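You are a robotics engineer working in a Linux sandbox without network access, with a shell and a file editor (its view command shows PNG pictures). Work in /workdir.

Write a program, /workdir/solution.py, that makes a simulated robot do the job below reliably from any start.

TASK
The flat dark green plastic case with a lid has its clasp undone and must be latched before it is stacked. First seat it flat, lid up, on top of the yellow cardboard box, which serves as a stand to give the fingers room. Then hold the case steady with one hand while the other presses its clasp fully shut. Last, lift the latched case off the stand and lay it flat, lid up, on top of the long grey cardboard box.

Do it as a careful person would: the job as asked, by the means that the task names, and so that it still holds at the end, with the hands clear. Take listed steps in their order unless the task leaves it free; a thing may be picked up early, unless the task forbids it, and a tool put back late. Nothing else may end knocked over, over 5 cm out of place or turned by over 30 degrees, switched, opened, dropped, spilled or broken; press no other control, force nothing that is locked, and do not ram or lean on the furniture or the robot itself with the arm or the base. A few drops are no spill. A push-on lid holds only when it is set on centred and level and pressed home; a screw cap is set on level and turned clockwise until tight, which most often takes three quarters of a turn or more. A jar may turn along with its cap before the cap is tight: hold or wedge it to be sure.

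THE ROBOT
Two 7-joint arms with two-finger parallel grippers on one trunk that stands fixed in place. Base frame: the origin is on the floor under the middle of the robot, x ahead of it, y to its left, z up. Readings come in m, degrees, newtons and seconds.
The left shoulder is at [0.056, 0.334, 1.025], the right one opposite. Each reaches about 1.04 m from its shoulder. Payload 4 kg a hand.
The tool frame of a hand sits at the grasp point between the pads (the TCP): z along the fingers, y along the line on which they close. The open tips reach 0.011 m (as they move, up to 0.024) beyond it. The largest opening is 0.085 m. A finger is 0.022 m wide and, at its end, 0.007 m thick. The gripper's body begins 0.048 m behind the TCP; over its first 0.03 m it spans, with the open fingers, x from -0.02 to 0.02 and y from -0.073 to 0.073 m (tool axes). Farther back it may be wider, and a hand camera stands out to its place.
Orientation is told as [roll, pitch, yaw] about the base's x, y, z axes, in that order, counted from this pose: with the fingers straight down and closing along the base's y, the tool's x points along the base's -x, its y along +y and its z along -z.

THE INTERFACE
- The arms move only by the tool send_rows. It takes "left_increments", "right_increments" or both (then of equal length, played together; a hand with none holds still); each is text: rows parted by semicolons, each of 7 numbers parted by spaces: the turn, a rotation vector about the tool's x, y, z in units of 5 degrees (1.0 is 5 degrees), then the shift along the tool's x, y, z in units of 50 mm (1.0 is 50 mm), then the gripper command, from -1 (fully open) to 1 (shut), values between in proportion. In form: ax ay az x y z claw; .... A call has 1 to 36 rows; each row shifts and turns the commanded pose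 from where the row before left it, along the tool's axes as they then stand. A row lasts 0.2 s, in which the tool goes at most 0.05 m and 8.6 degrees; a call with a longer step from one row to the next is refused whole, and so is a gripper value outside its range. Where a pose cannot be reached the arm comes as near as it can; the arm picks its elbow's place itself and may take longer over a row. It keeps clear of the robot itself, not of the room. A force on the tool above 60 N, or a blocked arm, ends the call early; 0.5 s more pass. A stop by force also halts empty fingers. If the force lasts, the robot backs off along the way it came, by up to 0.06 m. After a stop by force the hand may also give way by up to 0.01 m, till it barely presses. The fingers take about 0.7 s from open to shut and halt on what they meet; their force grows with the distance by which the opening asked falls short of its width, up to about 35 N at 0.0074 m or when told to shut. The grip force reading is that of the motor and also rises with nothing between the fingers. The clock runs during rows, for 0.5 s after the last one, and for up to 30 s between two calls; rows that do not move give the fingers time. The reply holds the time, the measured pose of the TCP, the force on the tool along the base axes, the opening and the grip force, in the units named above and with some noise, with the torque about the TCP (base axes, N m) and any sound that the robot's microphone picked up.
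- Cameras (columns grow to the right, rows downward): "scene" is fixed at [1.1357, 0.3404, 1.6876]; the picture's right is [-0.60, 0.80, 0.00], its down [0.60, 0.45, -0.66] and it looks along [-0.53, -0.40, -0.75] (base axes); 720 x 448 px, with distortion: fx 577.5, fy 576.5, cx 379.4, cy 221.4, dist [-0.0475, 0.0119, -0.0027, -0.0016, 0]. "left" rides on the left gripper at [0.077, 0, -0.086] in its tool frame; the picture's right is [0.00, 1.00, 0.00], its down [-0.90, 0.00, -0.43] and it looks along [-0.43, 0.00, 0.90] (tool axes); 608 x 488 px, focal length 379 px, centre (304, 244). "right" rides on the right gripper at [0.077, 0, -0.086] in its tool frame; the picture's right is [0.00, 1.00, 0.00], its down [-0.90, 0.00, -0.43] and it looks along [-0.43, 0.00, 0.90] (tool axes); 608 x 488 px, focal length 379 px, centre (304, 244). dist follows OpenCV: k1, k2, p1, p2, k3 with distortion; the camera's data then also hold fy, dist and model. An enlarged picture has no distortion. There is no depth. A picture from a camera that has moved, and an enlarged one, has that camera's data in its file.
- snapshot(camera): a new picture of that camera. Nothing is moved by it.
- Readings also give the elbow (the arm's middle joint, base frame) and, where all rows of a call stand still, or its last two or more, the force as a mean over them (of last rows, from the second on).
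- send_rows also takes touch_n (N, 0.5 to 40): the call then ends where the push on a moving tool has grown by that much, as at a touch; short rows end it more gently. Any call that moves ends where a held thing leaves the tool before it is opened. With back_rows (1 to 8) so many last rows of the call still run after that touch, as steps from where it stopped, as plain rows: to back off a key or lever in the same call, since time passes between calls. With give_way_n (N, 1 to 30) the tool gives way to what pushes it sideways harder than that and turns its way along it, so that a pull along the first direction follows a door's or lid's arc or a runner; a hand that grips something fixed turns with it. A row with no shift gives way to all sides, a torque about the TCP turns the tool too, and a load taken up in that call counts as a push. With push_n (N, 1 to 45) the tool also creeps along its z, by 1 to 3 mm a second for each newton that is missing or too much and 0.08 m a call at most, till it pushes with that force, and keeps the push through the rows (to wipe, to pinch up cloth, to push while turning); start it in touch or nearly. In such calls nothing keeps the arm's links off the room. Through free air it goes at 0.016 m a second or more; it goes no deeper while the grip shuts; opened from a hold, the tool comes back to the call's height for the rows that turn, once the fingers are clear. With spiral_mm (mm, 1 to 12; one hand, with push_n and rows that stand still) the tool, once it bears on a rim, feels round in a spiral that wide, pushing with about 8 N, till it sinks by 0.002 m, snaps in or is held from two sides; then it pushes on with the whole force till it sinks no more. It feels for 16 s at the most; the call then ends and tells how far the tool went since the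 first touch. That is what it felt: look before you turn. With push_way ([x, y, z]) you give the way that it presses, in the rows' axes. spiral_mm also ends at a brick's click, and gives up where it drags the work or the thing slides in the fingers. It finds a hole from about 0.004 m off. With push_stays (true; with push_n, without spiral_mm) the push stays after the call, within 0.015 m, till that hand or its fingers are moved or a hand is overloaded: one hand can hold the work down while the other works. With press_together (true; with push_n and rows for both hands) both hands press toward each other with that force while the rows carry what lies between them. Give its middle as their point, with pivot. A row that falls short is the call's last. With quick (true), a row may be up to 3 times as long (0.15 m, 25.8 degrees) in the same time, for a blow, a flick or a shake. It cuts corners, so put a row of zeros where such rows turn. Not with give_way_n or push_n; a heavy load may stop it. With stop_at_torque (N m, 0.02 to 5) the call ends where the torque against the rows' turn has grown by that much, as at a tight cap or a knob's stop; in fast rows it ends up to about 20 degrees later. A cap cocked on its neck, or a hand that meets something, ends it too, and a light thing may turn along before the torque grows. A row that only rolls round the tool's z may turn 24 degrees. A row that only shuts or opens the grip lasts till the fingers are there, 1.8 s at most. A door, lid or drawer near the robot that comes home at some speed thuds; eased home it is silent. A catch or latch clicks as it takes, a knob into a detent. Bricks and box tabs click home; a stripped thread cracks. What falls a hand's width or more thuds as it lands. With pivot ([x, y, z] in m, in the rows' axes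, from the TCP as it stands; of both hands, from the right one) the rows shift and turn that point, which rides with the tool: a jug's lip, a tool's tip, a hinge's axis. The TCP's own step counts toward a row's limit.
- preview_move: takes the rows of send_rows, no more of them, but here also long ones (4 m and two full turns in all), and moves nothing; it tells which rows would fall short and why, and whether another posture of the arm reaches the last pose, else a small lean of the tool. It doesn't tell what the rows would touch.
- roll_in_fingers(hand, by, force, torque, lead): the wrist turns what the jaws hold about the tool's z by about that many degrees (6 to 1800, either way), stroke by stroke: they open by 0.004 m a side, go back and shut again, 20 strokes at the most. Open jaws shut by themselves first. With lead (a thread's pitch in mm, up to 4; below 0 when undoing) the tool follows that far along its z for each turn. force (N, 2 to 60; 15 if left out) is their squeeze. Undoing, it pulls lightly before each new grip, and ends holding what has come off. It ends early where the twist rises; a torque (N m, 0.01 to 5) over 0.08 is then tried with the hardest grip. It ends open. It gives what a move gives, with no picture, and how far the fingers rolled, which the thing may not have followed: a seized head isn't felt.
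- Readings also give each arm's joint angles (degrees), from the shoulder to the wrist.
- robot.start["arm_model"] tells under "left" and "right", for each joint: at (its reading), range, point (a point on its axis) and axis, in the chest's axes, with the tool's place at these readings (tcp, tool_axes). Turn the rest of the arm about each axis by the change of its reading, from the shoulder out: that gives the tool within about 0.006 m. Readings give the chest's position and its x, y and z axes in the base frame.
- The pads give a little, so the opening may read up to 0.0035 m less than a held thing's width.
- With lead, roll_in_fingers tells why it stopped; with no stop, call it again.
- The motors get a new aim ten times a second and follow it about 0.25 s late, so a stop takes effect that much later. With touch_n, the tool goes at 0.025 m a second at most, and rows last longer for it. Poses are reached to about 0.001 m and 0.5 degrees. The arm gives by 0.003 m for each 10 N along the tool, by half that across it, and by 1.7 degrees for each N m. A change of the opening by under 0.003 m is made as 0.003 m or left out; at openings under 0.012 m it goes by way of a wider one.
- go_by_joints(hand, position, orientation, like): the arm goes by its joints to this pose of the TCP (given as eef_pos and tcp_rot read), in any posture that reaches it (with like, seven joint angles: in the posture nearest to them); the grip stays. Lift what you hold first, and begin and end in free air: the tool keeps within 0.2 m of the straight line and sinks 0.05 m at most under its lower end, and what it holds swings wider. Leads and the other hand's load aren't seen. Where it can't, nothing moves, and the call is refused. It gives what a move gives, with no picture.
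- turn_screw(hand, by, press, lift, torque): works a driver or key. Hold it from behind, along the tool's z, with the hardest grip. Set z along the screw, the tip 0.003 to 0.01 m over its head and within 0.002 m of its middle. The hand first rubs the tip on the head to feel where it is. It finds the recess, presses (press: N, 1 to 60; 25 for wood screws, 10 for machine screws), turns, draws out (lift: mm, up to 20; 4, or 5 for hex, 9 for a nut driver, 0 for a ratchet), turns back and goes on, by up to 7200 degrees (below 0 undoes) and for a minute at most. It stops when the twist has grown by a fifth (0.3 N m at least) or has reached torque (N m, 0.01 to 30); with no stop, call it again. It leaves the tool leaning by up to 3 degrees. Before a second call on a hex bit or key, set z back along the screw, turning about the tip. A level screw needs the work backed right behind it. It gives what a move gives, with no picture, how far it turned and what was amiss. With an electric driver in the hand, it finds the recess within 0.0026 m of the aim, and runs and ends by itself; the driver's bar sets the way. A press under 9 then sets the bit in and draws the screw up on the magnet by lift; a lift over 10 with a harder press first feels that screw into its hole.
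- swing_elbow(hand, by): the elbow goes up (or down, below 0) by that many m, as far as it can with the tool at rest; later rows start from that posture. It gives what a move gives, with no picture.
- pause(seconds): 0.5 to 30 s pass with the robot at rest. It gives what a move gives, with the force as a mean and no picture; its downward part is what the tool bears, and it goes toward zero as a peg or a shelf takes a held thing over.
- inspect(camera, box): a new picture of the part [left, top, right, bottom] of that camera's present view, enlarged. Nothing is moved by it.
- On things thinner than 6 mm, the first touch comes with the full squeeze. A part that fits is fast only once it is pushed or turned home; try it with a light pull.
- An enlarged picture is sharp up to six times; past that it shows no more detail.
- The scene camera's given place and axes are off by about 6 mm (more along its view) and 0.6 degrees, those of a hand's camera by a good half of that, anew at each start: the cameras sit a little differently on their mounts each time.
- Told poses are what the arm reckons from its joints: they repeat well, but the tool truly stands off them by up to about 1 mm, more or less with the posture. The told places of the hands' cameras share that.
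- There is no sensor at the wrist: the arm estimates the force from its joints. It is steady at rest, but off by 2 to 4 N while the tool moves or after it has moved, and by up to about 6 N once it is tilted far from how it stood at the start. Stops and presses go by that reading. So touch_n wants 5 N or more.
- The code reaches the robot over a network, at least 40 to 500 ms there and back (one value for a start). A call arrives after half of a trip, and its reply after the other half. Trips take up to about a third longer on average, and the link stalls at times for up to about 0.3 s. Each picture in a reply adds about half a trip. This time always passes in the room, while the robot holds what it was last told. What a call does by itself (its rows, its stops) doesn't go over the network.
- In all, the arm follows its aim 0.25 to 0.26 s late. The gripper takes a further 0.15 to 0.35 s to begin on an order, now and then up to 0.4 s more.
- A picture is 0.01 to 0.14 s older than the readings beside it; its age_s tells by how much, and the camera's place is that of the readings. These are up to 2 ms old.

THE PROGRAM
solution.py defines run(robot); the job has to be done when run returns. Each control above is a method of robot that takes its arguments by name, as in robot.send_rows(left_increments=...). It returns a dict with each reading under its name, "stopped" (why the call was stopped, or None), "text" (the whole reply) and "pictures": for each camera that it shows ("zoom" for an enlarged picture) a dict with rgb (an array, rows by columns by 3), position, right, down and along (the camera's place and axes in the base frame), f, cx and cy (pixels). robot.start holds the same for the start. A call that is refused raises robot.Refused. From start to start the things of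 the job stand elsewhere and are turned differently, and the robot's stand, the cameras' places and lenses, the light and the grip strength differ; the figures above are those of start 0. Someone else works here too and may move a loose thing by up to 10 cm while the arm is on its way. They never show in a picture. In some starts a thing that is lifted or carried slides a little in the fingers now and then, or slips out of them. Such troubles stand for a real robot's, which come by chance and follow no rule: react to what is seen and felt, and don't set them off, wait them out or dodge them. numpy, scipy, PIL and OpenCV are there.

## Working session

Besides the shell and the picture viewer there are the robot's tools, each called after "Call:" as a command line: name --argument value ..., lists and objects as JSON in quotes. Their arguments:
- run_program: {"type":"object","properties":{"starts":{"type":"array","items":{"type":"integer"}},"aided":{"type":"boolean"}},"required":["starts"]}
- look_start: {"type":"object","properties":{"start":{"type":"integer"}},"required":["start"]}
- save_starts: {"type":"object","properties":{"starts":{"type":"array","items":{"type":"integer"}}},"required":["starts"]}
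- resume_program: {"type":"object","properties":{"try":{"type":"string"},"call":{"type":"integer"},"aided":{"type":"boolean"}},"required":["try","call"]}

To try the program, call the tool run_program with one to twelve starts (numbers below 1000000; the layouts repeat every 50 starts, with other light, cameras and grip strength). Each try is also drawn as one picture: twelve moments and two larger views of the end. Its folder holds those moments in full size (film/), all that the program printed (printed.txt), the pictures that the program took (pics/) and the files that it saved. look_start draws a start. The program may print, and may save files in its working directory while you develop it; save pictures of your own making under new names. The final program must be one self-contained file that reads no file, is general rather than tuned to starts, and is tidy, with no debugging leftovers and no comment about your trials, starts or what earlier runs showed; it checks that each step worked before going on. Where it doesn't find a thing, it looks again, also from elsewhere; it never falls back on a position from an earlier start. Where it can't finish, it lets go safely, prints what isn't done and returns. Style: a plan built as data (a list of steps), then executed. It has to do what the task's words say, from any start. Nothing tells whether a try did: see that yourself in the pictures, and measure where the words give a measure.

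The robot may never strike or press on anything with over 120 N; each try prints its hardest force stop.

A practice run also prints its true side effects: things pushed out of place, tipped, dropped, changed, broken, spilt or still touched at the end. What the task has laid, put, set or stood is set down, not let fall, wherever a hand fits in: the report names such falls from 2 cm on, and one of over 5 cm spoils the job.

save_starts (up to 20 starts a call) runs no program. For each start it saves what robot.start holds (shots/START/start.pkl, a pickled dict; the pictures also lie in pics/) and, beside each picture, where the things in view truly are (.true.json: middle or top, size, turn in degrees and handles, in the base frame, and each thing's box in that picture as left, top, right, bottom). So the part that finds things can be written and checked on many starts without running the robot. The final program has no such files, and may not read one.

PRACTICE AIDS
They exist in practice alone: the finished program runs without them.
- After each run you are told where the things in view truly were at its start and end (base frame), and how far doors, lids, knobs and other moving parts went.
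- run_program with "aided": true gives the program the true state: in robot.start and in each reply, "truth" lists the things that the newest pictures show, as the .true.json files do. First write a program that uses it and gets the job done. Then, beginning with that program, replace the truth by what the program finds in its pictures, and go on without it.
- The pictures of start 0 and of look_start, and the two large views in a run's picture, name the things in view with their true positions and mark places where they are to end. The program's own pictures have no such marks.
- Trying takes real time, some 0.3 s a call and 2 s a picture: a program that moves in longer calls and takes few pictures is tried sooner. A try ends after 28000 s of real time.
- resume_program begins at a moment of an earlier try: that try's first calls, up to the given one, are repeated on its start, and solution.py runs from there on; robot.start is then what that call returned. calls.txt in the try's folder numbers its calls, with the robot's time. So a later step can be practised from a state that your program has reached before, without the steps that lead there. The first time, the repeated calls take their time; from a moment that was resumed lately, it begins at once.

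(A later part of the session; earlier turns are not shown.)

View /workdir/dev/a.png

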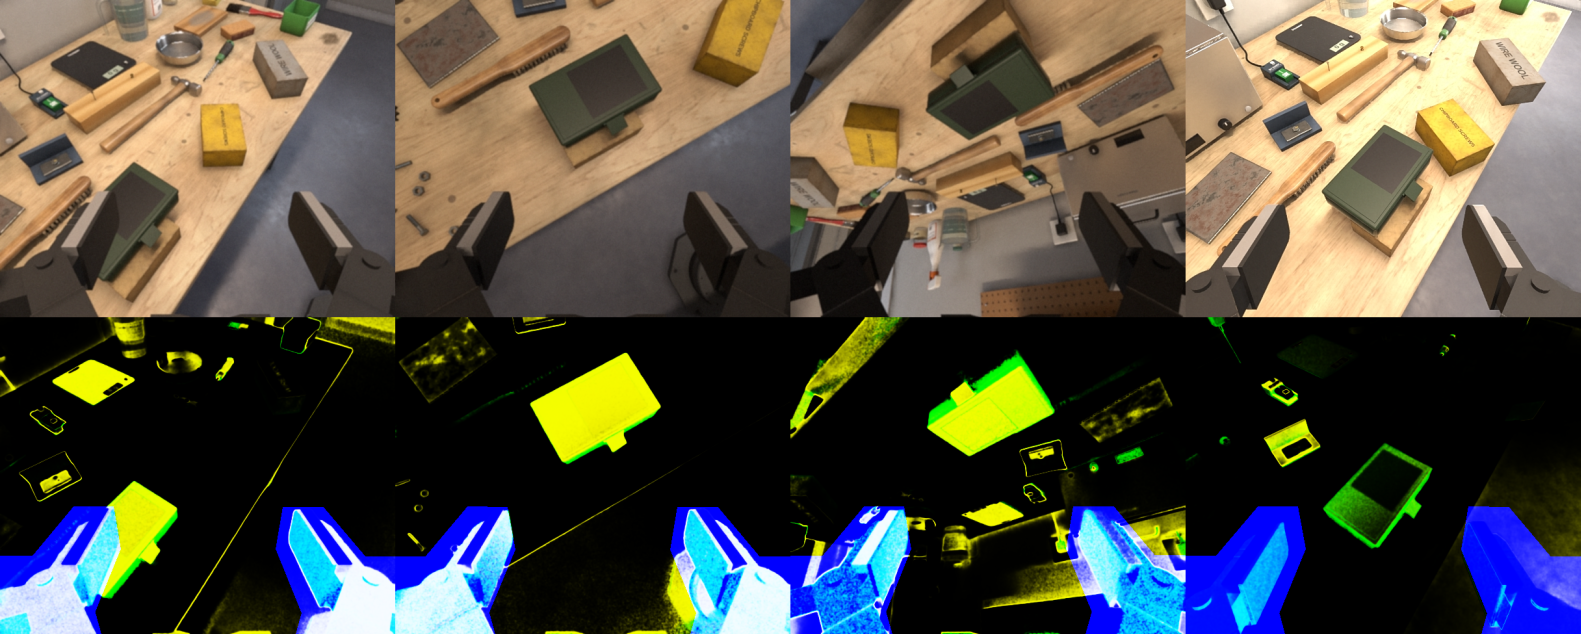

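```bash
cd /workdir && ls -la . src dev runs | head -150 && cat src/a_base.py src/b_motion.py
```

```text
.:
total 60
drwxr-xr-x  8 agent agent  4096 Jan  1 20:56 .
drwxr-xr-x 22 root  root   4096 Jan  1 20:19 ..
drwxr-xr-x  2 agent agent  4096 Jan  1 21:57 dev
drwxr-xr-x  2 agent agent  4096 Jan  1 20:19 pics
drwxr-xr-x 54 agent agent  4096 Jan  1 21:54 runs
drwxr-xr-x 32 agent agent  4096 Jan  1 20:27 shots
-rw-r--r--  1 agent agent 26251 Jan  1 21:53 solution.py
drwxr-xr-x  2 agent agent  4096 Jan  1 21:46 src
drwxr-xr-x  3 agent agent  4096 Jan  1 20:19 start0

dev:
total 14596
drwxr-xr-x 2 agent agent    4096 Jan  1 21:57 .
drwxr-xr-x 8 agent agent    4096 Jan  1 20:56 ..
-rw-r--r-- 1 agent agent 1106024 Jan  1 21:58 a.png
-rw-r--r-- 1 agent agent    1280 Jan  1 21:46 data.py
-rw-r--r-- 1 agent agent     798 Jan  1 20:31 e1.py
-rw-r--r-- 1 agent agent    1358 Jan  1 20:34 e2.py
-rw-r--r-- 1 agent agent    1348 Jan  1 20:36 e3.py
-rw-r--r-- 1 agent agent    1788 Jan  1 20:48 e4.py
-rw-r--r-- 1 agent agent     696 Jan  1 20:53 e5.py
-rw-r--r-- 1 agent agent    5174 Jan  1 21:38 j1.py
-rw-r--r-- 1 agent agent    1614 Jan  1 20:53 kin.py
-rw-r--r-- 1 agent agent    1936 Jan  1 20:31 lib0.py
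-rw-r--r-- 1 agent agent 2791382 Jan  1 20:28 m0.png
-rw-r--r-- 1 agent agent 2674401 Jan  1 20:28 m12.png
-rw-r--r-- 1 agent agent 2735272 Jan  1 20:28 m18.png
-rw-r--r-- 1 agent agent 2722416 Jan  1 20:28 m24.png
-rw-r--r-- 1 agent agent 2723581 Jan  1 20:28 m6.png
-rw-r--r-- 1 agent agent     609 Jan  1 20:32 mont.py
-rw-r--r-- 1 agent agent    1059 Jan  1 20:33 proj.py
-rw-r--r-- 1 agent agent    1290 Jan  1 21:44 s1.py
-rw-r--r-- 1 agent agent    2638 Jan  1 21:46 s2.py
-rw-r--r-- 1 agent agent   72388 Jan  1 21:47 s3.pkl
-rw-r--r-- 1 agent agent    2287 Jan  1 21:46 s3.py
-rw-r--r-- 1 agent agent     723 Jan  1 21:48 s4.py
-rw-r--r-- 1 agent agent    1726 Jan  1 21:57 s5.py
-rw-r--r-- 1 agent agent    1014 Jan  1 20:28 summ.py
-rw-r--r-- 1 agent agent     669 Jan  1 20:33 t1.py
-rw-r--r-- 1 agent agent     807 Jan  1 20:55 t2.py
-rw-r--r-- 1 agent agent    1147 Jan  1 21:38 t3.py
-rw-r--r-- 1 agent agent     487 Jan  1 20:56 truths.py
-rw-r--r-- 1 agent agent    3373 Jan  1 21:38 v_truth.py
-rw-r--r-- 1 agent agent    1608 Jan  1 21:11 x1.py
-rw-r--r-- 1 agent agent    1323 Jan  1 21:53 x2.py

runs:
total 216
drwxr-xr-x 54 agent agent 4096 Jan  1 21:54 .
drwxr-xr-x  8 agent agent 4096 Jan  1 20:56 ..
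drwxr-xr-x  4 agent agent 4096 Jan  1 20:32 003_start1
drwxr-xr-x  4 agent agent 4096 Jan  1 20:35 004_start24
drwxr-xr-x  4 agent agent 4096 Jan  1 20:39 005_start24
drwxr-xr-x  4 agent agent 4096 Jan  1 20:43 006_start24
drwxr-xr-x  4 agent agent 4096 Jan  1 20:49 007_start11
drwxr-xr-x  4 agent agent 4096 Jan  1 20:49 007_start12
drwxr-xr-x  4 agent agent 4096 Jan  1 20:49 007_start2
drwxr-xr-x  4 agent agent 4096 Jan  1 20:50 007_start3
drwxr-xr-x  4 agent agent 4096 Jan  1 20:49 007_start4
drwxr-xr-x  4 agent agent 4096 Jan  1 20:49 007_start5
drwxr-xr-x  4 agent agent 4096 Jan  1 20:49 007_start8
drwxr-xr-x  4 agent agent 4096 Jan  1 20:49 007_start9
drwxr-xr-x  4 agent agent 4096 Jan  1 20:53 008_start24
drwxr-xr-x  4 agent agent 4096 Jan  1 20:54 009_start24
drwxr-xr-x  4 agent agent 4096 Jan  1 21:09 010_start24
drwxr-xr-x  4 agent agent 4096 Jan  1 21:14 011_start24
drwxr-xr-x  4 agent agent 4096 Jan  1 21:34 012_start0
drwxr-xr-x  4 agent agent 4096 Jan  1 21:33 012_start1
drwxr-xr-x  4 agent agent 4096 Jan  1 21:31 012_start2
drwxr-xr-x  4 agent agent 4096 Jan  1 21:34 012_start3
drwxr-xr-x  4 agent agent 4096 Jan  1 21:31 012_start4
drwxr-xr-x  4 agent agent 4096 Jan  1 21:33 012_start5
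drwxr-xr-x  4 agent agent 4096 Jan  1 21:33 012_start6
drwxr-xr-x  4 agent agent 4096 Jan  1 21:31 012_start7
drwxr-xr-x  4 agent agent 4096 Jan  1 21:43 013_start10
drwxr-xr-x  4 agent agent 4096 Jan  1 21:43 013_start11
drwxr-xr-x  4 agent agent 4096 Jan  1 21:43 013_start52
drwxr-xr-x  4 agent agent 4096 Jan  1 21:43 013_start54
drwxr-xr-x  4 agent agent 4096 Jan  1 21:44 013_start55
drwxr-xr-x  4 agent agent 4096 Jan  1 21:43 013_start57
drwxr-xr-x  4 agent agent 4096 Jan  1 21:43 013_start8
drwxr-xr-x  4 agent agent 4096 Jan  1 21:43 013_start9
drwxr-xr-x  4 agent agent 4096 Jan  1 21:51 014_start12
drwxr-xr-x  4 agent agent 4096 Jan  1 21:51 014_start13
drwxr-xr-x  4 agent agent 4096 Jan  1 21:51 014_start14
drwxr-xr-x  4 agent agent 4096 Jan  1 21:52 014_start15
drwxr-xr-x  4 agent agent 4096 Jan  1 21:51 014_start16
drwxr-xr-x  4 agent agent 4096 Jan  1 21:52 014_start17
drwxr-xr-x  4 agent agent 4096 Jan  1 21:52 014_start18
drwxr-xr-x  4 agent agent 4096 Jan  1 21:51 014_start19
drwxr-xr-x  4 agent agent 4096 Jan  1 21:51 014_start3
drwxr-xr-x  4 agent agent 4096 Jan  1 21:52 014_start7
drwxr-xr-x  4 agent agent 4096 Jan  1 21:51 014_start8
drwxr-xr-x  4 agent agent 4096 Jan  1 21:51 014_start9
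drwxr-xr-x  4 agent agent 4096 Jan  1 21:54 015_start13
drwxr-xr-x  4 agent agent 4096 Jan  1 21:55 015_start14
drwxr-xr-x  4 agent agent 4096 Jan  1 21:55 015_start16
drwxr-xr-x  4 agent agent 4096 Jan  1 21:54 015_start17
drwxr-xr-x  4 agent agent 4096 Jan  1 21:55 015_start22
drwxr-xr-x  4 agent agent 4096 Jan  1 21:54 015_start25
drwxr-xr-x  4 agent agent 4096 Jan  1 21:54 015_start28
drwxr-xr-x  4 agent agent 4096 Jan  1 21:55 015_start3

src:
total 48
drwxr-xr-x 2 agent agent 4096 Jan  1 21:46 .
drwxr-xr-x 8 agent agent 4096 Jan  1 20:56 ..
-rw-r--r-- 1 agent agent 2202 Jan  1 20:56 a_base.py
-rw-r--r-- 1 agent agent 6458 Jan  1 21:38 b_motion.py
-rw-r--r-- 1 agent agent 7721 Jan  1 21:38 c_plan.py
-rw-r--r-- 1 agent agent 5297 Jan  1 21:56 d_view.py
-rw-r--r-- 1 agent agent 9096 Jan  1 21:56 e_find.py
"""Latch the green case on the yellow box, then stack it on the long grey box.

The case is wider than the jaws, so the right hand pinches it level, one finger
on the lid and one under an overhang. The left hand is the eye and the presser.
"""
from dataclasses import dataclass, replace

import cv2
import numpy as np
from scipy.optimize import least_squares
from scipy.spatial.transform import Rotation

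# ---------------------------------------------------------------- the things

BENCH_Z = 0.86
UP = np.array([0.0, 0.0, 1.0])
# Length along the thing's own x, along its y, and height. The case's x runs from clasp to hinge.
SIZES = {
    "case": (0.105, 0.170, 0.040),
    "yellow": (0.140, 0.090, 0.060),
    "grey": (0.190, 0.085, 0.062),
    "brown": (0.130, 0.080, 0.055),
}
BOXES = ("yellow", "grey", "brown")
CLASP_PIVOT = np.array([-0.054, 0.0, 0.035])  # from the middle of the case's underside


class Trouble(Exception):
    """A step did not work."""


def turn_z(degrees):
    return Rotation.from_euler("z", degrees, degrees=True).as_matrix()


def turned(xy, degrees):
    """Points [..., 2] turned about the origin; the angles broadcast."""
    c, s = np.cos(np.radians(degrees)), np.sin(np.radians(degrees))
    xy = np.asarray(xy, float)
    return np.stack([c * xy[..., 0] - s * xy[..., 1], s * xy[..., 0] + c * xy[..., 1]], -1)


def wrap(degrees, period=360.0):
    return (degrees + period / 2) % period - period / 2


@dataclass(frozen=True)
class Thing:
    """An upright block: its middle on the plan, its turn and the height of its underside."""
    name: str
    x: float
    y: float
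    yaw: float
    foot: float = BENCH_Z

    @property
    def xy(self):
        return np.array([self.x, self.y])

    @property
    def half(self):
        return np.array(SIZES[self.name][:2]) / 2

    @property
    def top(self):
        return self.foot + SIZES[self.name][2]

    def to_base(self, points):
        return np.asarray(points) @ turn_z(self.yaw).T + [self.x, self.y, self.foot]

    def inside_by(self, xy):
        """How far points lie inside the thing's outline (below 0: outside)."""
        return (self.half - np.abs(turned(xy - self.xy, -self.yaw))).min(-1)


# ---------------------------------------------------------------- moving the hands

TOOL_DOWN = np.diag([-1.0, 1.0, -1.0])
CAMERA_MOUNT = np.array([0.077, 0.0, -0.086])
CAMERA_LEAN = 25.4
WIDE, ROOMY, SHUT = 0.085, 0.064, 0.0
SHOULDERS = {"left": np.array([0.056, 0.334, 1.025]), "right": np.array([0.056, -0.334, 1.025])}
WRIST_TO_TCP = 0.31
LEAST_SPAN = 0.31  # from shoulder to wrist
STILL = (np.zeros(3), np.zeros(3))


def tool_axes(roll, pitch, yaw):
    return Rotation.from_euler("xyz", [roll, pitch, yaw], degrees=True).as_matrix() @ TOOL_DOWN


def level_axes(heading):
    """Fingers level and one above the other, the camera on their left."""
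    return tool_axes(90, 0, heading - 90)


def leaning_axes(heading, lean):
    """Fingers leaning forward from straight down, the camera on top."""
    return tool_axes(0, lean, 180 + heading)


def angle_between(axes_a, axes_b):
    return np.degrees(Rotation.from_matrix(axes_a.T @ axes_b).magnitude())


def leg_rows(hand, position, axes, end, end_axes, speed):
    """Rows for one leg: straight, eased in and out, but bent so that the wrist stays clear of the shoulder."""
    turn = Rotation.from_matrix(axes.T @ end_axes).as_rotvec()

    def poses(shares):
        all_axes = axes @ Rotation.from_rotvec(shares[:, None] * turn).as_matrix()
        places = position + shares[:, None] * (end - position)
        arm = places - WRIST_TO_TCP * all_axes[:, :, 2] - SHOULDERS[hand]
        span = np.linalg.norm(arm, axis=1)
        lack = np.maximum(0.0, min(LEAST_SPAN, span[0], span[-1]) - span)
        return places + lack[:, None] * arm * [1, 1, 0] / np.linalg.norm(arm[:, :2], axis=1, keepdims=True), all_axes

    fine = np.linspace(0, 1, 61)
    effort = np.maximum(np.linalg.norm(np.diff(poses(fine)[0], axis=0), axis=1) / (0.2 * speed),
                        np.degrees(np.linalg.norm(turn)) / 60 / min(7.5, 45 * speed)) + 1e-9
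    lengths = np.ones(int(np.ceil(effort.sum() + 0.8 * (effort.sum() > 3))))
    if effort.sum() > 3:
        lengths[[0, -1]] = 0.6
    done = np.append(0, np.cumsum(lengths)) / lengths.sum()
    places, all_axes = poses(np.interp(done, np.append(0, np.cumsum(effort)) / effort.sum(), fine))
    return [(Rotation.from_matrix(a.T @ b).as_rotvec(degrees=True), a.T @ step)
            for a, b, step in zip(all_axes, all_axes[1:], np.diff(places, axis=0))]


class Hands:
    """Turns poses in the base frame into rows, and keeps the newest readings."""

    def __init__(self, robot):
        self.robot = robot
        self.reading = robot.start
        self.aim = {hand: self.pose(hand) for hand in ("left", "right")}
        self.asked_opening = {"left": WIDE, "right": WIDE}
        self.heard = ""

    def pose(self, hand):
        return np.array(self.reading[hand + "_eef_pos"], float), tool_axes(*self.reading[hand + "_tcp_rot"])

    def opening(self, hand):
        return self.reading[hand + "_grip_width"]

    def force(self, hand):
        return np.array(self.reading[hand + "_contact_force"], float)

    def note(self, reply):
        self.reading = reply
        self.heard += " ".join(line for line in reply["text"].splitlines() if line.startswith("heard"))

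    def send(self, rows, **options):
        """Plays each hand's rows of (turn in degrees, shift in m), in its tool's axes. True if none was cut short."""
        lines = {}
        for hand, steps in rows.items():
            claw = 1 - 2 * self.asked_opening[hand] / WIDE
            lines[hand] = [" ".join(f"{v:.5f}" for v in (*turn / 5, *shift / 0.05, claw)) for turn, shift in steps]
        for first in range(0, max(map(len, lines.values())), 36):
            texts = {hand + "_increments": "; ".join(text[first:first + 36]) for hand, text in lines.items()}
            self.note(self.robot.send_rows(**texts, **options))
            if self.reading["stopped"] or "out of reach" in self.reading["text"]:
                self.aim.update({hand: self.pose(hand) for hand in rows})
                return False
        return True

    def move(self, hand, *places, axes=None, speed=0.2, rest=0, loaded=False, **options):
        """Goes from place to place, turning to the axes on the first leg. True if it was not cut short."""
        rows = []
        for place in places:
            position, now = self.aim[hand]
            self.aim[hand] = (np.asarray(place, float), now if axes is None else axes)
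            rows += leg_rows(hand, position, now, *self.aim[hand], speed)
        position, now = self.aim[hand]
        whole = self.send({hand: rows + [STILL] * rest}, **options)
        reached, reached_axes = self.pose(hand)
        if not loaded and (np.linalg.norm(reached - position) > 0.003 or angle_between(reached_axes, now) > 1.5):
            self.aim[hand] = (reached, reached_axes)
        return whole

    def go_by_joints(self, hand, position, axes, like):
        """Takes a posture in free air. True if the arm found a way."""
        turn = Rotation.from_matrix(axes @ TOOL_DOWN.T).as_euler("xyz", degrees=True)
        try:
            self.note(self.robot.go_by_joints(hand=hand, position=list(position), orientation=turn.tolist(), like=like))
        except self.robot.Refused as e:
            print('REFUSED',e)
            return False
        self.aim[hand] = self.pose(hand)
        return True

    def shift_both(self, left, right, count=1):
        """Shifts both hands at once, in so many rows, and lets them settle."""
        rows = {}
        for hand, way in (("left", left), ("right", right)):
            position, axes = self.aim[hand]
            self.aim[hand] = (position + way, axes)
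            rows[hand] = [(np.zeros(3), axes.T @ way / count)] * count + [STILL] * 2
        return self.send(rows)

    def go(self, hand, *places, **options):
        """A move that has to arrive."""
        self.move(hand, *places, **options)
        if np.linalg.norm(self.pose(hand)[0] - places[-1]) > 0.003 and not self.reading["stopped"]:
            self.move(hand, places[-1], **options)
        short = np.linalg.norm(self.pose(hand)[0] - places[-1])
        if short > 0.005 or (options.get("axes") is not None and angle_between(self.pose(hand)[1], options["axes"]) > 3):
            raise Trouble(f"the {hand} hand stopped {short * 1000:.0f} mm short ({self.reading['stopped'] or 'out of reach'})")

    def set_opening(self, hand, opening):
        self.asked_opening[hand] = opening
        self.send({hand: [STILL] * 2})
```

```bash
cd /workdir && cat src/c_plan.py dev/j1.py dev/v_truth.py dev/x2.py
```

```text
# ---------------------------------------------------------------- where to grip, where to set down

# Outline of the level right hand on the plan: (rear, front, right, left) from the TCP.
# The rear ends include the way on which it comes in and goes out.
BACK_OFF = 0.085
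FINGER = [(-0.10, 0.022, -0.011, 0.011), (-0.10, -0.005, -0.014, 0.014), (-0.18, -0.022, -0.020, 0.020)]
LINKS = [(-0.18, -0.025, -0.020, 0.020)]  # they would meet the case before the pads do
BODY = [(-0.36, -0.095, -0.036, 0.036), (-0.25, -0.135, 0.0, 0.085), (-0.44, -0.260, -0.056, 0.056)]
FITTINGS = [(-0.20, -0.078, -0.056, 0.0), (-0.20, -0.077, 0.0, 0.100)]
CLASP_ZONE = (np.array([-0.066, 0.0]), np.array([0.014, 0.020]))
PRESS_ZONE = (np.array([-0.075, 0.0]), np.array([0.035, 0.030]))


def gap(xy_a, yaw_a, half_a, xy_b, yaw_b, half_b):
    """Clearance between rectangles, by separating axes (below 0: they overlap)."""
    c, s = np.abs(np.cos(np.radians(yaw_a - yaw_b))), np.abs(np.sin(np.radians(yaw_a - yaw_b)))
    best = -np.inf
    for yaw, own, other in ((yaw_a, half_a, half_b), (yaw_b, half_b, half_a)):
        d = np.abs(turned(xy_b - xy_a, -yaw))
        best = np.maximum(best, d[..., 0] - own[0] - c * other[0] - s * other[1])
        best = np.maximum(best, d[..., 1] - own[1] - s * other[0] - c * other[1])
    return best


def parts_gap(parts, tcp, heading, xy, yaw, half):
    """Least clearance between parts of the hand and one rectangle."""
    least = np.inf
    for rear, front, right, left in parts:
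        middle = tcp + turned([(rear + front) / 2, (right + left) / 2], heading)
        least = np.minimum(least, gap(middle, heading, ((front - rear) / 2, (left - right) / 2), xy, yaw, half))
    return least


def hand_gap(tcp, heading, z, boxes):
    """Least clearance between the level hand and the boxes."""
    least = np.full(np.shape(heading), np.inf)
    for box in boxes:
        parts = FINGER + BODY + (FITTINGS if z - box.top < 0.0195 else [])
        least = np.minimum(least, parts_gap(parts, tcp, heading, box.xy, box.yaw, box.half))
    return least


def reach_cost(tcp, heading):
    """0 where the level right hand is at ease, rising to 1 at the end of its reach."""
    cost = np.maximum(0.0, (np.abs(wrap(heading - 10)) - 45) / 25)
    for back in (WRIST_TO_TCP, WRIST_TO_TCP + BACK_OFF):
        wrist = tcp - turned([back, 0.0], heading) - SHOULDERS["right"][:2]
        span = np.hypot(np.linalg.norm(wrist, axis=-1), 0.06)
        cost = np.maximum(cost, np.maximum((span - 0.66) / 0.045, (0.33 - span) / 0.04))
    return cost


def pad_cover(grips):
    """The share of the pads that lies on the flat of the case."""
    case = Thing("case", 0.0, 0.0, 0.0)
    points = [(along, across) for along in np.linspace(-0.013, 0.021, 6) for across in (-0.009, 0.0, 0.009)]
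    inside = np.array([case.inside_by(grips[..., :2] + turned(p, grips[..., 2])) for p in points])
    return np.clip(inside / 0.008, 0, 1).mean(0)


def make_grips():
    """Pinches that suit the case alone: rows of TCP x, y and heading in the case's frame."""
    x, y, a = np.meshgrid(np.arange(-0.044, 0.0441, 0.004), np.arange(-0.078, 0.0781, 0.003),
                          np.arange(-180, 180, 7.5), indexing="ij")
    xy, a = np.stack([x.ravel(), y.ravel()], -1), a.ravel()
    case = Thing("case", 0.0, 0.0, 0.0)
    good = parts_gap(LINKS + BODY + FITTINGS, xy, a, case.xy, 0.0, case.half) > -0.0005
    good &= parts_gap(FINGER + BODY + FITTINGS, xy, a, CLASP_ZONE[0], 0.0, CLASP_ZONE[1]) > 0.002
    grips = np.column_stack([xy[good], a[good]])
    return grips[pad_cover(grips) > 0.66]


GRIPS = make_grips()


def carry_cost(grips):
    """The case's weight should hang straight ahead of the fingers, on well covered pads."""
    aside = np.abs(turned(grips[..., :2], -grips[..., 2])[..., 1])
    return (aside / 0.08) ** 2 + ((1 - pad_cover(grips)) / 0.25) ** 2


def twist_cost(grips):
    """Lever by which a press on the clasp, aimed toward the pinch, twists the case in the fingers."""
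    lever = np.abs(grips[..., 1]) - 0.004 - 0.4 * (grips[..., 0] + 0.058)
    crowded = parts_gap(FINGER + BODY + FITTINGS, grips[..., :2], grips[..., 2], PRESS_ZONE[0], 0.0, PRESS_ZONE[1]) < 0
    return (np.maximum(0.0, lever - 0.02) / 0.03) ** 2 + ((1 - pad_cover(grips)) / 0.25) ** 2 + 100 * crowded


def shortfall(value, wanted, least):
    """0 from the wanted value up, rising steeply, and prohibitive under the least one."""
    return 4 * (np.maximum(0.0, wanted - value) / (wanted - least)) ** 2 + 100 * (value < least)


def hand_cost(case_xy, case_yaw, z, grips, boxes):
    """Cost of having the hand at these pinches of a case that lies so; all broadcast."""
    tcp, heading = case_xy + turned(grips[..., :2], case_yaw), case_yaw + grips[..., 2]
    heading = np.broadcast_to(heading, tcp.shape[:-1])
    reach = reach_cost(tcp, heading)
    return shortfall(hand_gap(tcp, heading, z, boxes), 0.011, 0.002) + 2 * reach ** 2 + 100 * (reach > 1)


def spots_on(box, step):
    """Places for the case's middle on a box, with the cost of lying off its middle."""
    x, y = np.meshgrid(np.arange(-0.08, 0.0801, step), np.arange(-0.032, 0.0321, step))
    offset = np.stack([x.ravel(), y.ravel()], -1)
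    xy = box.xy + turned(offset, box.yaw)
    margin = box.inside_by(xy)
    cost = shortfall(margin, 0.036, 0.014) + (np.linalg.norm(offset, axis=-1) / 0.05) ** 2
    return xy[margin >= 0.014], cost[margin >= 0.014]


def rest_costs(box, others, grip, yaws, step):
    """Every way to set the case, held so, on a box: middles, turns and costs."""
    spots, spot_cost = spots_on(box, step)
    xy, yaw = np.repeat(spots, len(yaws), axis=0), np.tile(yaws, len(spots))
    cost = np.repeat(spot_cost, len(yaws)) + hand_cost(xy, yaw, box.top + 0.02, grip, [box] + others)
    for other in others:
        cost += shortfall(gap(xy, yaw, np.array(SIZES["case"][:2]) / 2, other.xy, other.yaw, other.half), 0.015, 0.003)
    return xy, yaw, cost


def press_cost(case_yaw):
    """The left hand presses best where the clasp faces it."""
    return (np.maximum(0.0, np.abs(wrap(case_yaw + 35)) - 35) / 15) ** 2


def choose_rest(box, others, grip, to_latch, yaws=None):
    """Best place on the box for the held case; if it is to be latched there, one that allows a firm hold."""
    if yaws is None:
        yaws = np.arange(-70.0, 81.0, 5.0) - grip[2]
    xy, yaw, cost = rest_costs(box, others, grip, np.asarray(yaws, float), 0.004)
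    if to_latch:
        cost = cost + press_cost(yaw)
        keep = np.argsort(cost)[:600]
        xy, yaw, cost = xy[keep], yaw[keep], cost[keep]
        holds = GRIPS[(GRIPS[:, 1] < 0) & (GRIPS[:, 2] % 15 == 0) & (np.abs(GRIPS[:, 2] - 55) < 56)]
        holds = holds[twist_cost(holds) < 2.5]
        hold_cost = hand_cost(xy[:, None], yaw[:, None], box.top + 0.02, holds[None], [box] + others)
        cost = cost + (hold_cost + twist_cost(holds)).min(1)
    i = np.argmin(cost)
    return Thing("case", *xy[i], wrap(yaw[i]), box.top), cost[i]


def choose_grip(case, boxes, own_cost, bound_for=None):
    """Best pinch of the case as it lies; with bound_for, one with which it can be set on that box."""
    cost = hand_cost(case.xy, case.yaw, case.foot + 0.02, GRIPS, boxes) + own_cost(GRIPS)
    if bound_for is None:
        return GRIPS[np.argmin(cost)], cost.min()
    others = [box for box in boxes if box.name != bound_for.name]
    options = []
    for angle in np.unique(GRIPS[cost < cost.min() + 3, 2]):
        i = np.argmin(np.where(GRIPS[:, 2] == angle, cost, np.inf))
        options.append((cost[i] + choose_rest(bound_for, others, GRIPS[i], bound_for.name == "yellow")[1], cost[i], i))
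    _, own, i = min(options)
    return GRIPS[i], own


def eye_pose(target):
    for heading,elevation,distance in [(-55,60,.42),(-60,54,.46),(-65,48,.52),(-65,42,.6)]:
        axes=leaning_axes(heading,90-elevation+CAMERA_LEAN+4)
        camera=target-distance*np.append(turned([np.cos(np.radians(elevation)),0],heading),-np.sin(np.radians(elevation)))
        tcp=camera-axes@CAMERA_MOUNT
        if np.linalg.norm(tcp-WRIST_TO_TCP*axes[:,2]-SHOULDERS['left'])<0.67: break
    return tcp,axes
def pinch_pose(case,grip):
    return case.to_base([grip[0],grip[1],0.02]),level_axes(case.yaw+grip[2])
class Job:
    def __init__(s,robot):
        s.h=Hands(robot); s.v=Sight(robot,s.h); s.T=s.v.things
    def boxes(s): return [s.T[n] for n in BOXES if n in s.T]
    def watch(s,name):
        t=s.T[name]; p,R=eye_pose(np.array([t.x,t.y,0.93])); ok=s.h.move('left',p,axes=R)
        if not ok: print('EYE short',[l for l in s.h.reading['text'].split('\n') if 'reach' in l],s.h.reading['stopped'])
    def take(s,cost,bound,tag):
        h=s.h
        g,c=choose_grip(s.T['case'],s.boxes(),cost,bound)
        p,R=pinch_pose(s.T['case'],g); back=p-BACK_OFF*R[:,2]
        h.asked_opening['right']=ROOMY
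        h.go('right',[*back[:2],1.05],axes=R)
        s.v.look('left',tag+'-above')
        if np.linalg.norm(pinch_pose(s.T['case'],g)[0]-p)>0.005: g,c=choose_grip(s.T['case'],s.boxes(),cost,bound)
        p,R=pinch_pose(s.T['case'],g); back=p-BACK_OFF*R[:,2]; h.go('right',[*back[:2],1.05],axes=R)
        h.go('right',back+0.002*UP,axes=R,speed=0.12)
        s.v.look('left',tag+'-before',True); s.v.look('right',tag+'-before')
        h.go('right',p+0.002*UP,touch_n=8)
        h.go('right',p)
        h.set_opening('right',SHUT); print(tag,h.reading['time_s'],g.round(3),round(c,1),'w',h.opening('right'),h.reading['right_grip_force'])
        s.v.look('left',tag+'-gripped'); s.g=g
    def let_go(s,tag):
        h=s.h; h.set_opening('right',ROOMY); p,R=h.aim['right']; back=p-BACK_OFF*R[:,2]
        h.go('right',back,speed=0.06); h.go('right',[*back[:2],1.05])
        s.v.look('left',tag+'-free',True)
    def put(s,name):
        h=s.h; p,R=h.aim['right']
        h.go('right',[*p[:2],1.005],speed=0.05)
        s.v.look('left',name+'-lifted')
        s.watch(name); s.v.look('left',name+'-target')
        for k in range(2):
            p,R=h.pose('right'); c=s.T['case']; head=np.degrees(np.arctan2(R[1,2],R[0,2]))
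            g=np.array([*turned(p[:2]-c.xy,-c.yaw),wrap(head-c.yaw)])
            rest,cost=choose_rest(s.T[name],[b for b in s.boxes() if b.name!=name],g,name=='yellow')
            p,R=pinch_pose(rest,g)
            h.go('right',[*p[:2],1.005],axes=R,speed=0.12)
            s.v.look('left',name+'-over',k==0)
        h.go('right',p+0.012*UP,speed=0.05)
        h.move('right',p-0.007*UP,touch_n=5,speed=0.015); print(name,h.reading['time_s'],round(cost,1),'touch',round(h.pose('right')[0][2]-p[2],4),bool(h.reading['stopped']))
        h.move('right',p)
        s.v.look('left',name+'-down')
        s.let_go(name)
    def press(s):
        h=s.h; c=s.T['case']
        for lean in (32,38,44,50):
            R=leaning_axes(c.yaw,lean); tip=R@[0.009,0,0.024]
            at=lambda x,z,y=0.002: c.to_base(CLASP_PIVOT+[x,y,z])-tip
            if np.linalg.norm(at(-0.013,0.07)-WRIST_TO_TCP*R[:,2]-SHOULDERS['left'])<0.70: break
        h.go('left',at(-0.04,0.10),axes=R)
        s.v.look('left','press-above')
        h.set_opening('left',SHUT)
        h.go('left',at(-0.013,0.014),speed=0.08)
        h.move('left',at(-0.013,-0.008),at(-0.012,-0.013),at(-0.010,-0.017),speed=0.02,loaded=True,rest=2)
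        F0=h.force('left'); way=turn_z(c.yaw)@[0.002,-0.001,0]; h.heard=''; fs=[]
        for i in range(16):
            h.shift_both(way+[0,0,0],-way); fs.append((turn_z(-c.yaw)@(F0-h.force('left'))).round(0))
            if 'click' in h.heard or fs[-1][0]>22: break
        print('press',i,h.heard,fs[-2:],'yaw',round(c.yaw),lean,[(t.get('now'),t.get('yaw'),t['centre']) for t in h.reading['truth'] if t['name'] in('green parts case',)],c.xy.round(3),[t['now'] for t in h.reading['truth'] if t['name']=='green case clasp'])
        h.shift_both(-way*(i+1),way*(i+1),4)
        h.move('left',at(-0.03,-0.01),at(-0.04,0.10),speed=0.08)
        s.v.look('right','pressed'); s.v.look('left','pressed')
        h.asked_opening['left']=WIDE
        s.watch('case'); s.v.look('left','pressed-eye')
def run(robot):
    j=Job(robot); h=j.h
    try:
        p,R=eye_pose(np.array([0.72,0.05,0.93])); h.move('left',p,axes=R); j.v.look('left','survey')
        h.go_by_joints('right',[0.66,-0.10,1.12],level_axes(5),[40,35,5,115,-35,-70,90]); print('ready',h.reading['time_s'],h.reading['right_joint angles'])
        j.watch('case'); j.v.look('left','case')
        j.take(carry_cost,j.T['yellow'],'pick')
        j.put('yellow')
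        j.take(twist_cost,None,'hold')
        j.press()
        j.let_go('pressed')
        j.take(carry_cost,j.T['grey'],'lift')
        j.put('grey')
    except Trouble as t: print('TROUBLE',t,[x for x in h.reading['text'].split('\n') if 'reach' in x],h.reading['right_joint angles'],h.reading['left_joint angles']); j.v.look('left','trouble',True)
    finally: j.v.save()

import pickle
NAMES={'chipboard screw box':'yellow','wire wool box':'grey','coach bolt box':'brown'}
def true_things(rep):
    out={}
    for t in rep.get('truth',[]):
        if t['name'] in NAMES: out[NAMES[t['name']]]=Thing(NAMES[t['name']],*t['centre'][:2],t['yaw'])
        if t['name']=='green parts case':
            yaw=wrap(t['yaw']+90); out['case']=Thing('case',*(np.array(t['centre'][:2])+turned([0.001,0],yaw)),yaw,t['centre'][2]-0.015)
    return out
def brief(rep):
    return ' '.join(f"{t['name'].split()[0][:5]}{'-'+t['name'].split()[-1] if 'now' in t else ''}:{t['now'] if 'now' in t else (t['centre'],t['yaw'],t['tilt'])}" for t in rep.get('truth',[]) if t['name'] in NAMES or t['name'].startswith('green case') or t['name']=='green parts case')
def state(rep):
    return {t['name']:(np.array(t['centre']),t['yaw'],t['tilt']) for t in rep.get('truth',[]) if t['name'] in NAMES or t['name']=='green parts case'}
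class Sight:
    def __init__(self,robot,hands):
        self.robot=robot; self.hands=hands; self.things=true_things(robot.start); self.log=[]; self.state=state(robot.start); self.rel=None; self.low=1.1
        self.log.append(dict(tag='start',pictures=robot.start['pictures'],truth=robot.start['truth'],reading=robot.start['text']))
        note=hands.note
        def spy(r):
            note(r); self.changes(r,'call')
            if r['right_elbow'][2]<self.low-0.03: self.low=r['right_elbow'][2]; print('  LOW ELBOW',r['time_s'],r['right_elbow'])
            if r['stopped'] and 'as much as was asked' not in r['stopped']: print('  STOP',r['time_s'],r['stopped'][:110])
            hd=[l for l in r['text'].splitlines() if l.startswith('heard') and 'click' not in l]
            if hd: print('  ',r['time_s'],hd)
        hands.note=spy
    def changes(self,r,tag):
        h=self.hands; held=h.asked_opening['right']==SHUT
        for n,(c,yaw,tilt) in state(r).items():
            o=self.state.get(n); 
            if n=='green parts case' and held:
                p,R=h.pose('right'); head=np.degrees(np.arctan2(R[1,2],R[0,2])); rel=np.r_[turned((c-p)[:2],-head)*1e3,(c-p)[2]*1e3,wrap(yaw+90-head),tilt].round(0)
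                if self.rel is not None and np.abs(rel-self.rel).max()>2: print('  SLID',h.reading['time_s'],self.rel,'->',rel,h.opening('right')); self.rel=rel
                if self.rel is None: self.rel=rel
                self.state[n]=(c,yaw,tilt); continue
            if n=='green parts case': self.rel=None
            if o is None: self.state[n]=(c,yaw,tilt)
            elif np.abs(c-o[0]).max()>0.0025 or abs(wrap(yaw-o[1]))>2:
                print('  MOVED',h.reading['time_s'],n,o[0],o[1],'->',c,yaw,tilt,'R',h.pose('right')[0],'L',h.pose('left')[0]); self.state[n]=(c,yaw,tilt)
    def look(self,camera,tag,also_scene=False):
        r=self.robot.snapshot(camera=camera); pics=dict(r['pictures']); truth={t['name']:t for t in r['truth']}
        if also_scene: r2=self.robot.snapshot(camera='scene'); pics.update(r2['pictures']); truth.update({t['name']:t for t in r2['truth']})
        r['truth']=list(truth.values())
        self.things.update(true_things(r)); self.changes(r,tag)
        self.log.append(dict(tag=tag,pictures=pics,truth=r['truth'],reading={k:v for k,v in self.hands.reading.items() if k not in('pictures','truth')}))
    def save(self): pickle.dump(self.log,open('looks.pkl','wb'))
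def eye2(target,heading,elevation=60,distance=.42):
    axes=leaning_axes(heading,90-elevation+CAMERA_LEAN+4)
    camera=target-distance*np.append(turned([np.cos(np.radians(elevation)),0],heading),-np.sin(np.radians(elevation)))
    return camera-axes@CAMERA_MOUNT,axes
def run(robot):
    j=Job(robot); h=j.h
    def see(tag,p,R):
        ok=h.move('left',p,axes=R)
        if not ok or np.linalg.norm(h.pose('left')[0]-p)>.005: print(tag,'short',[l[40:170] for l in h.reading['text'].split('\n') if 'reach' in l])
        j.v.look('left',tag)
    q=lambda:np.round(h.reading['left_joint angles']).astype(int)
    p,R=eye2(np.array([.72,.12,.93]),-55,58,.46); q0=q()
    print(h.go_by_joints('left',p,R,[-25,16,-5,86,-60,72,95]),q0,q())
    see('survey',p,R)
    h.go_by_joints('right',[0.70,-0.30,1.27],level_axes(5),[5,10,6,114,9,-34,82])
    c=j.T['case']; t=np.array([c.x,c.y,.93])
    R=leaning_axes(-30,33); p=t-0.30*R[:,2]
    see('calA',p,R); qa=q()
    see('calB',p,R@turn_z(100)); see('calC',p,R@turn_z(190)); qc=q()
    h.move('left',p,axes=R@turn_z(90))
    j.watch('case'); j.v.look('left','case'); qd=q()
    h.move('right',[0.55,-0.62,1.15],axes=level_axes(-35))
    j.watch('yellow'); j.v.look('left','yellow-target')
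    j.watch('grey'); j.v.look('left','grey-target'); print(qa,qc,qd,q())
    j.v.save()
```

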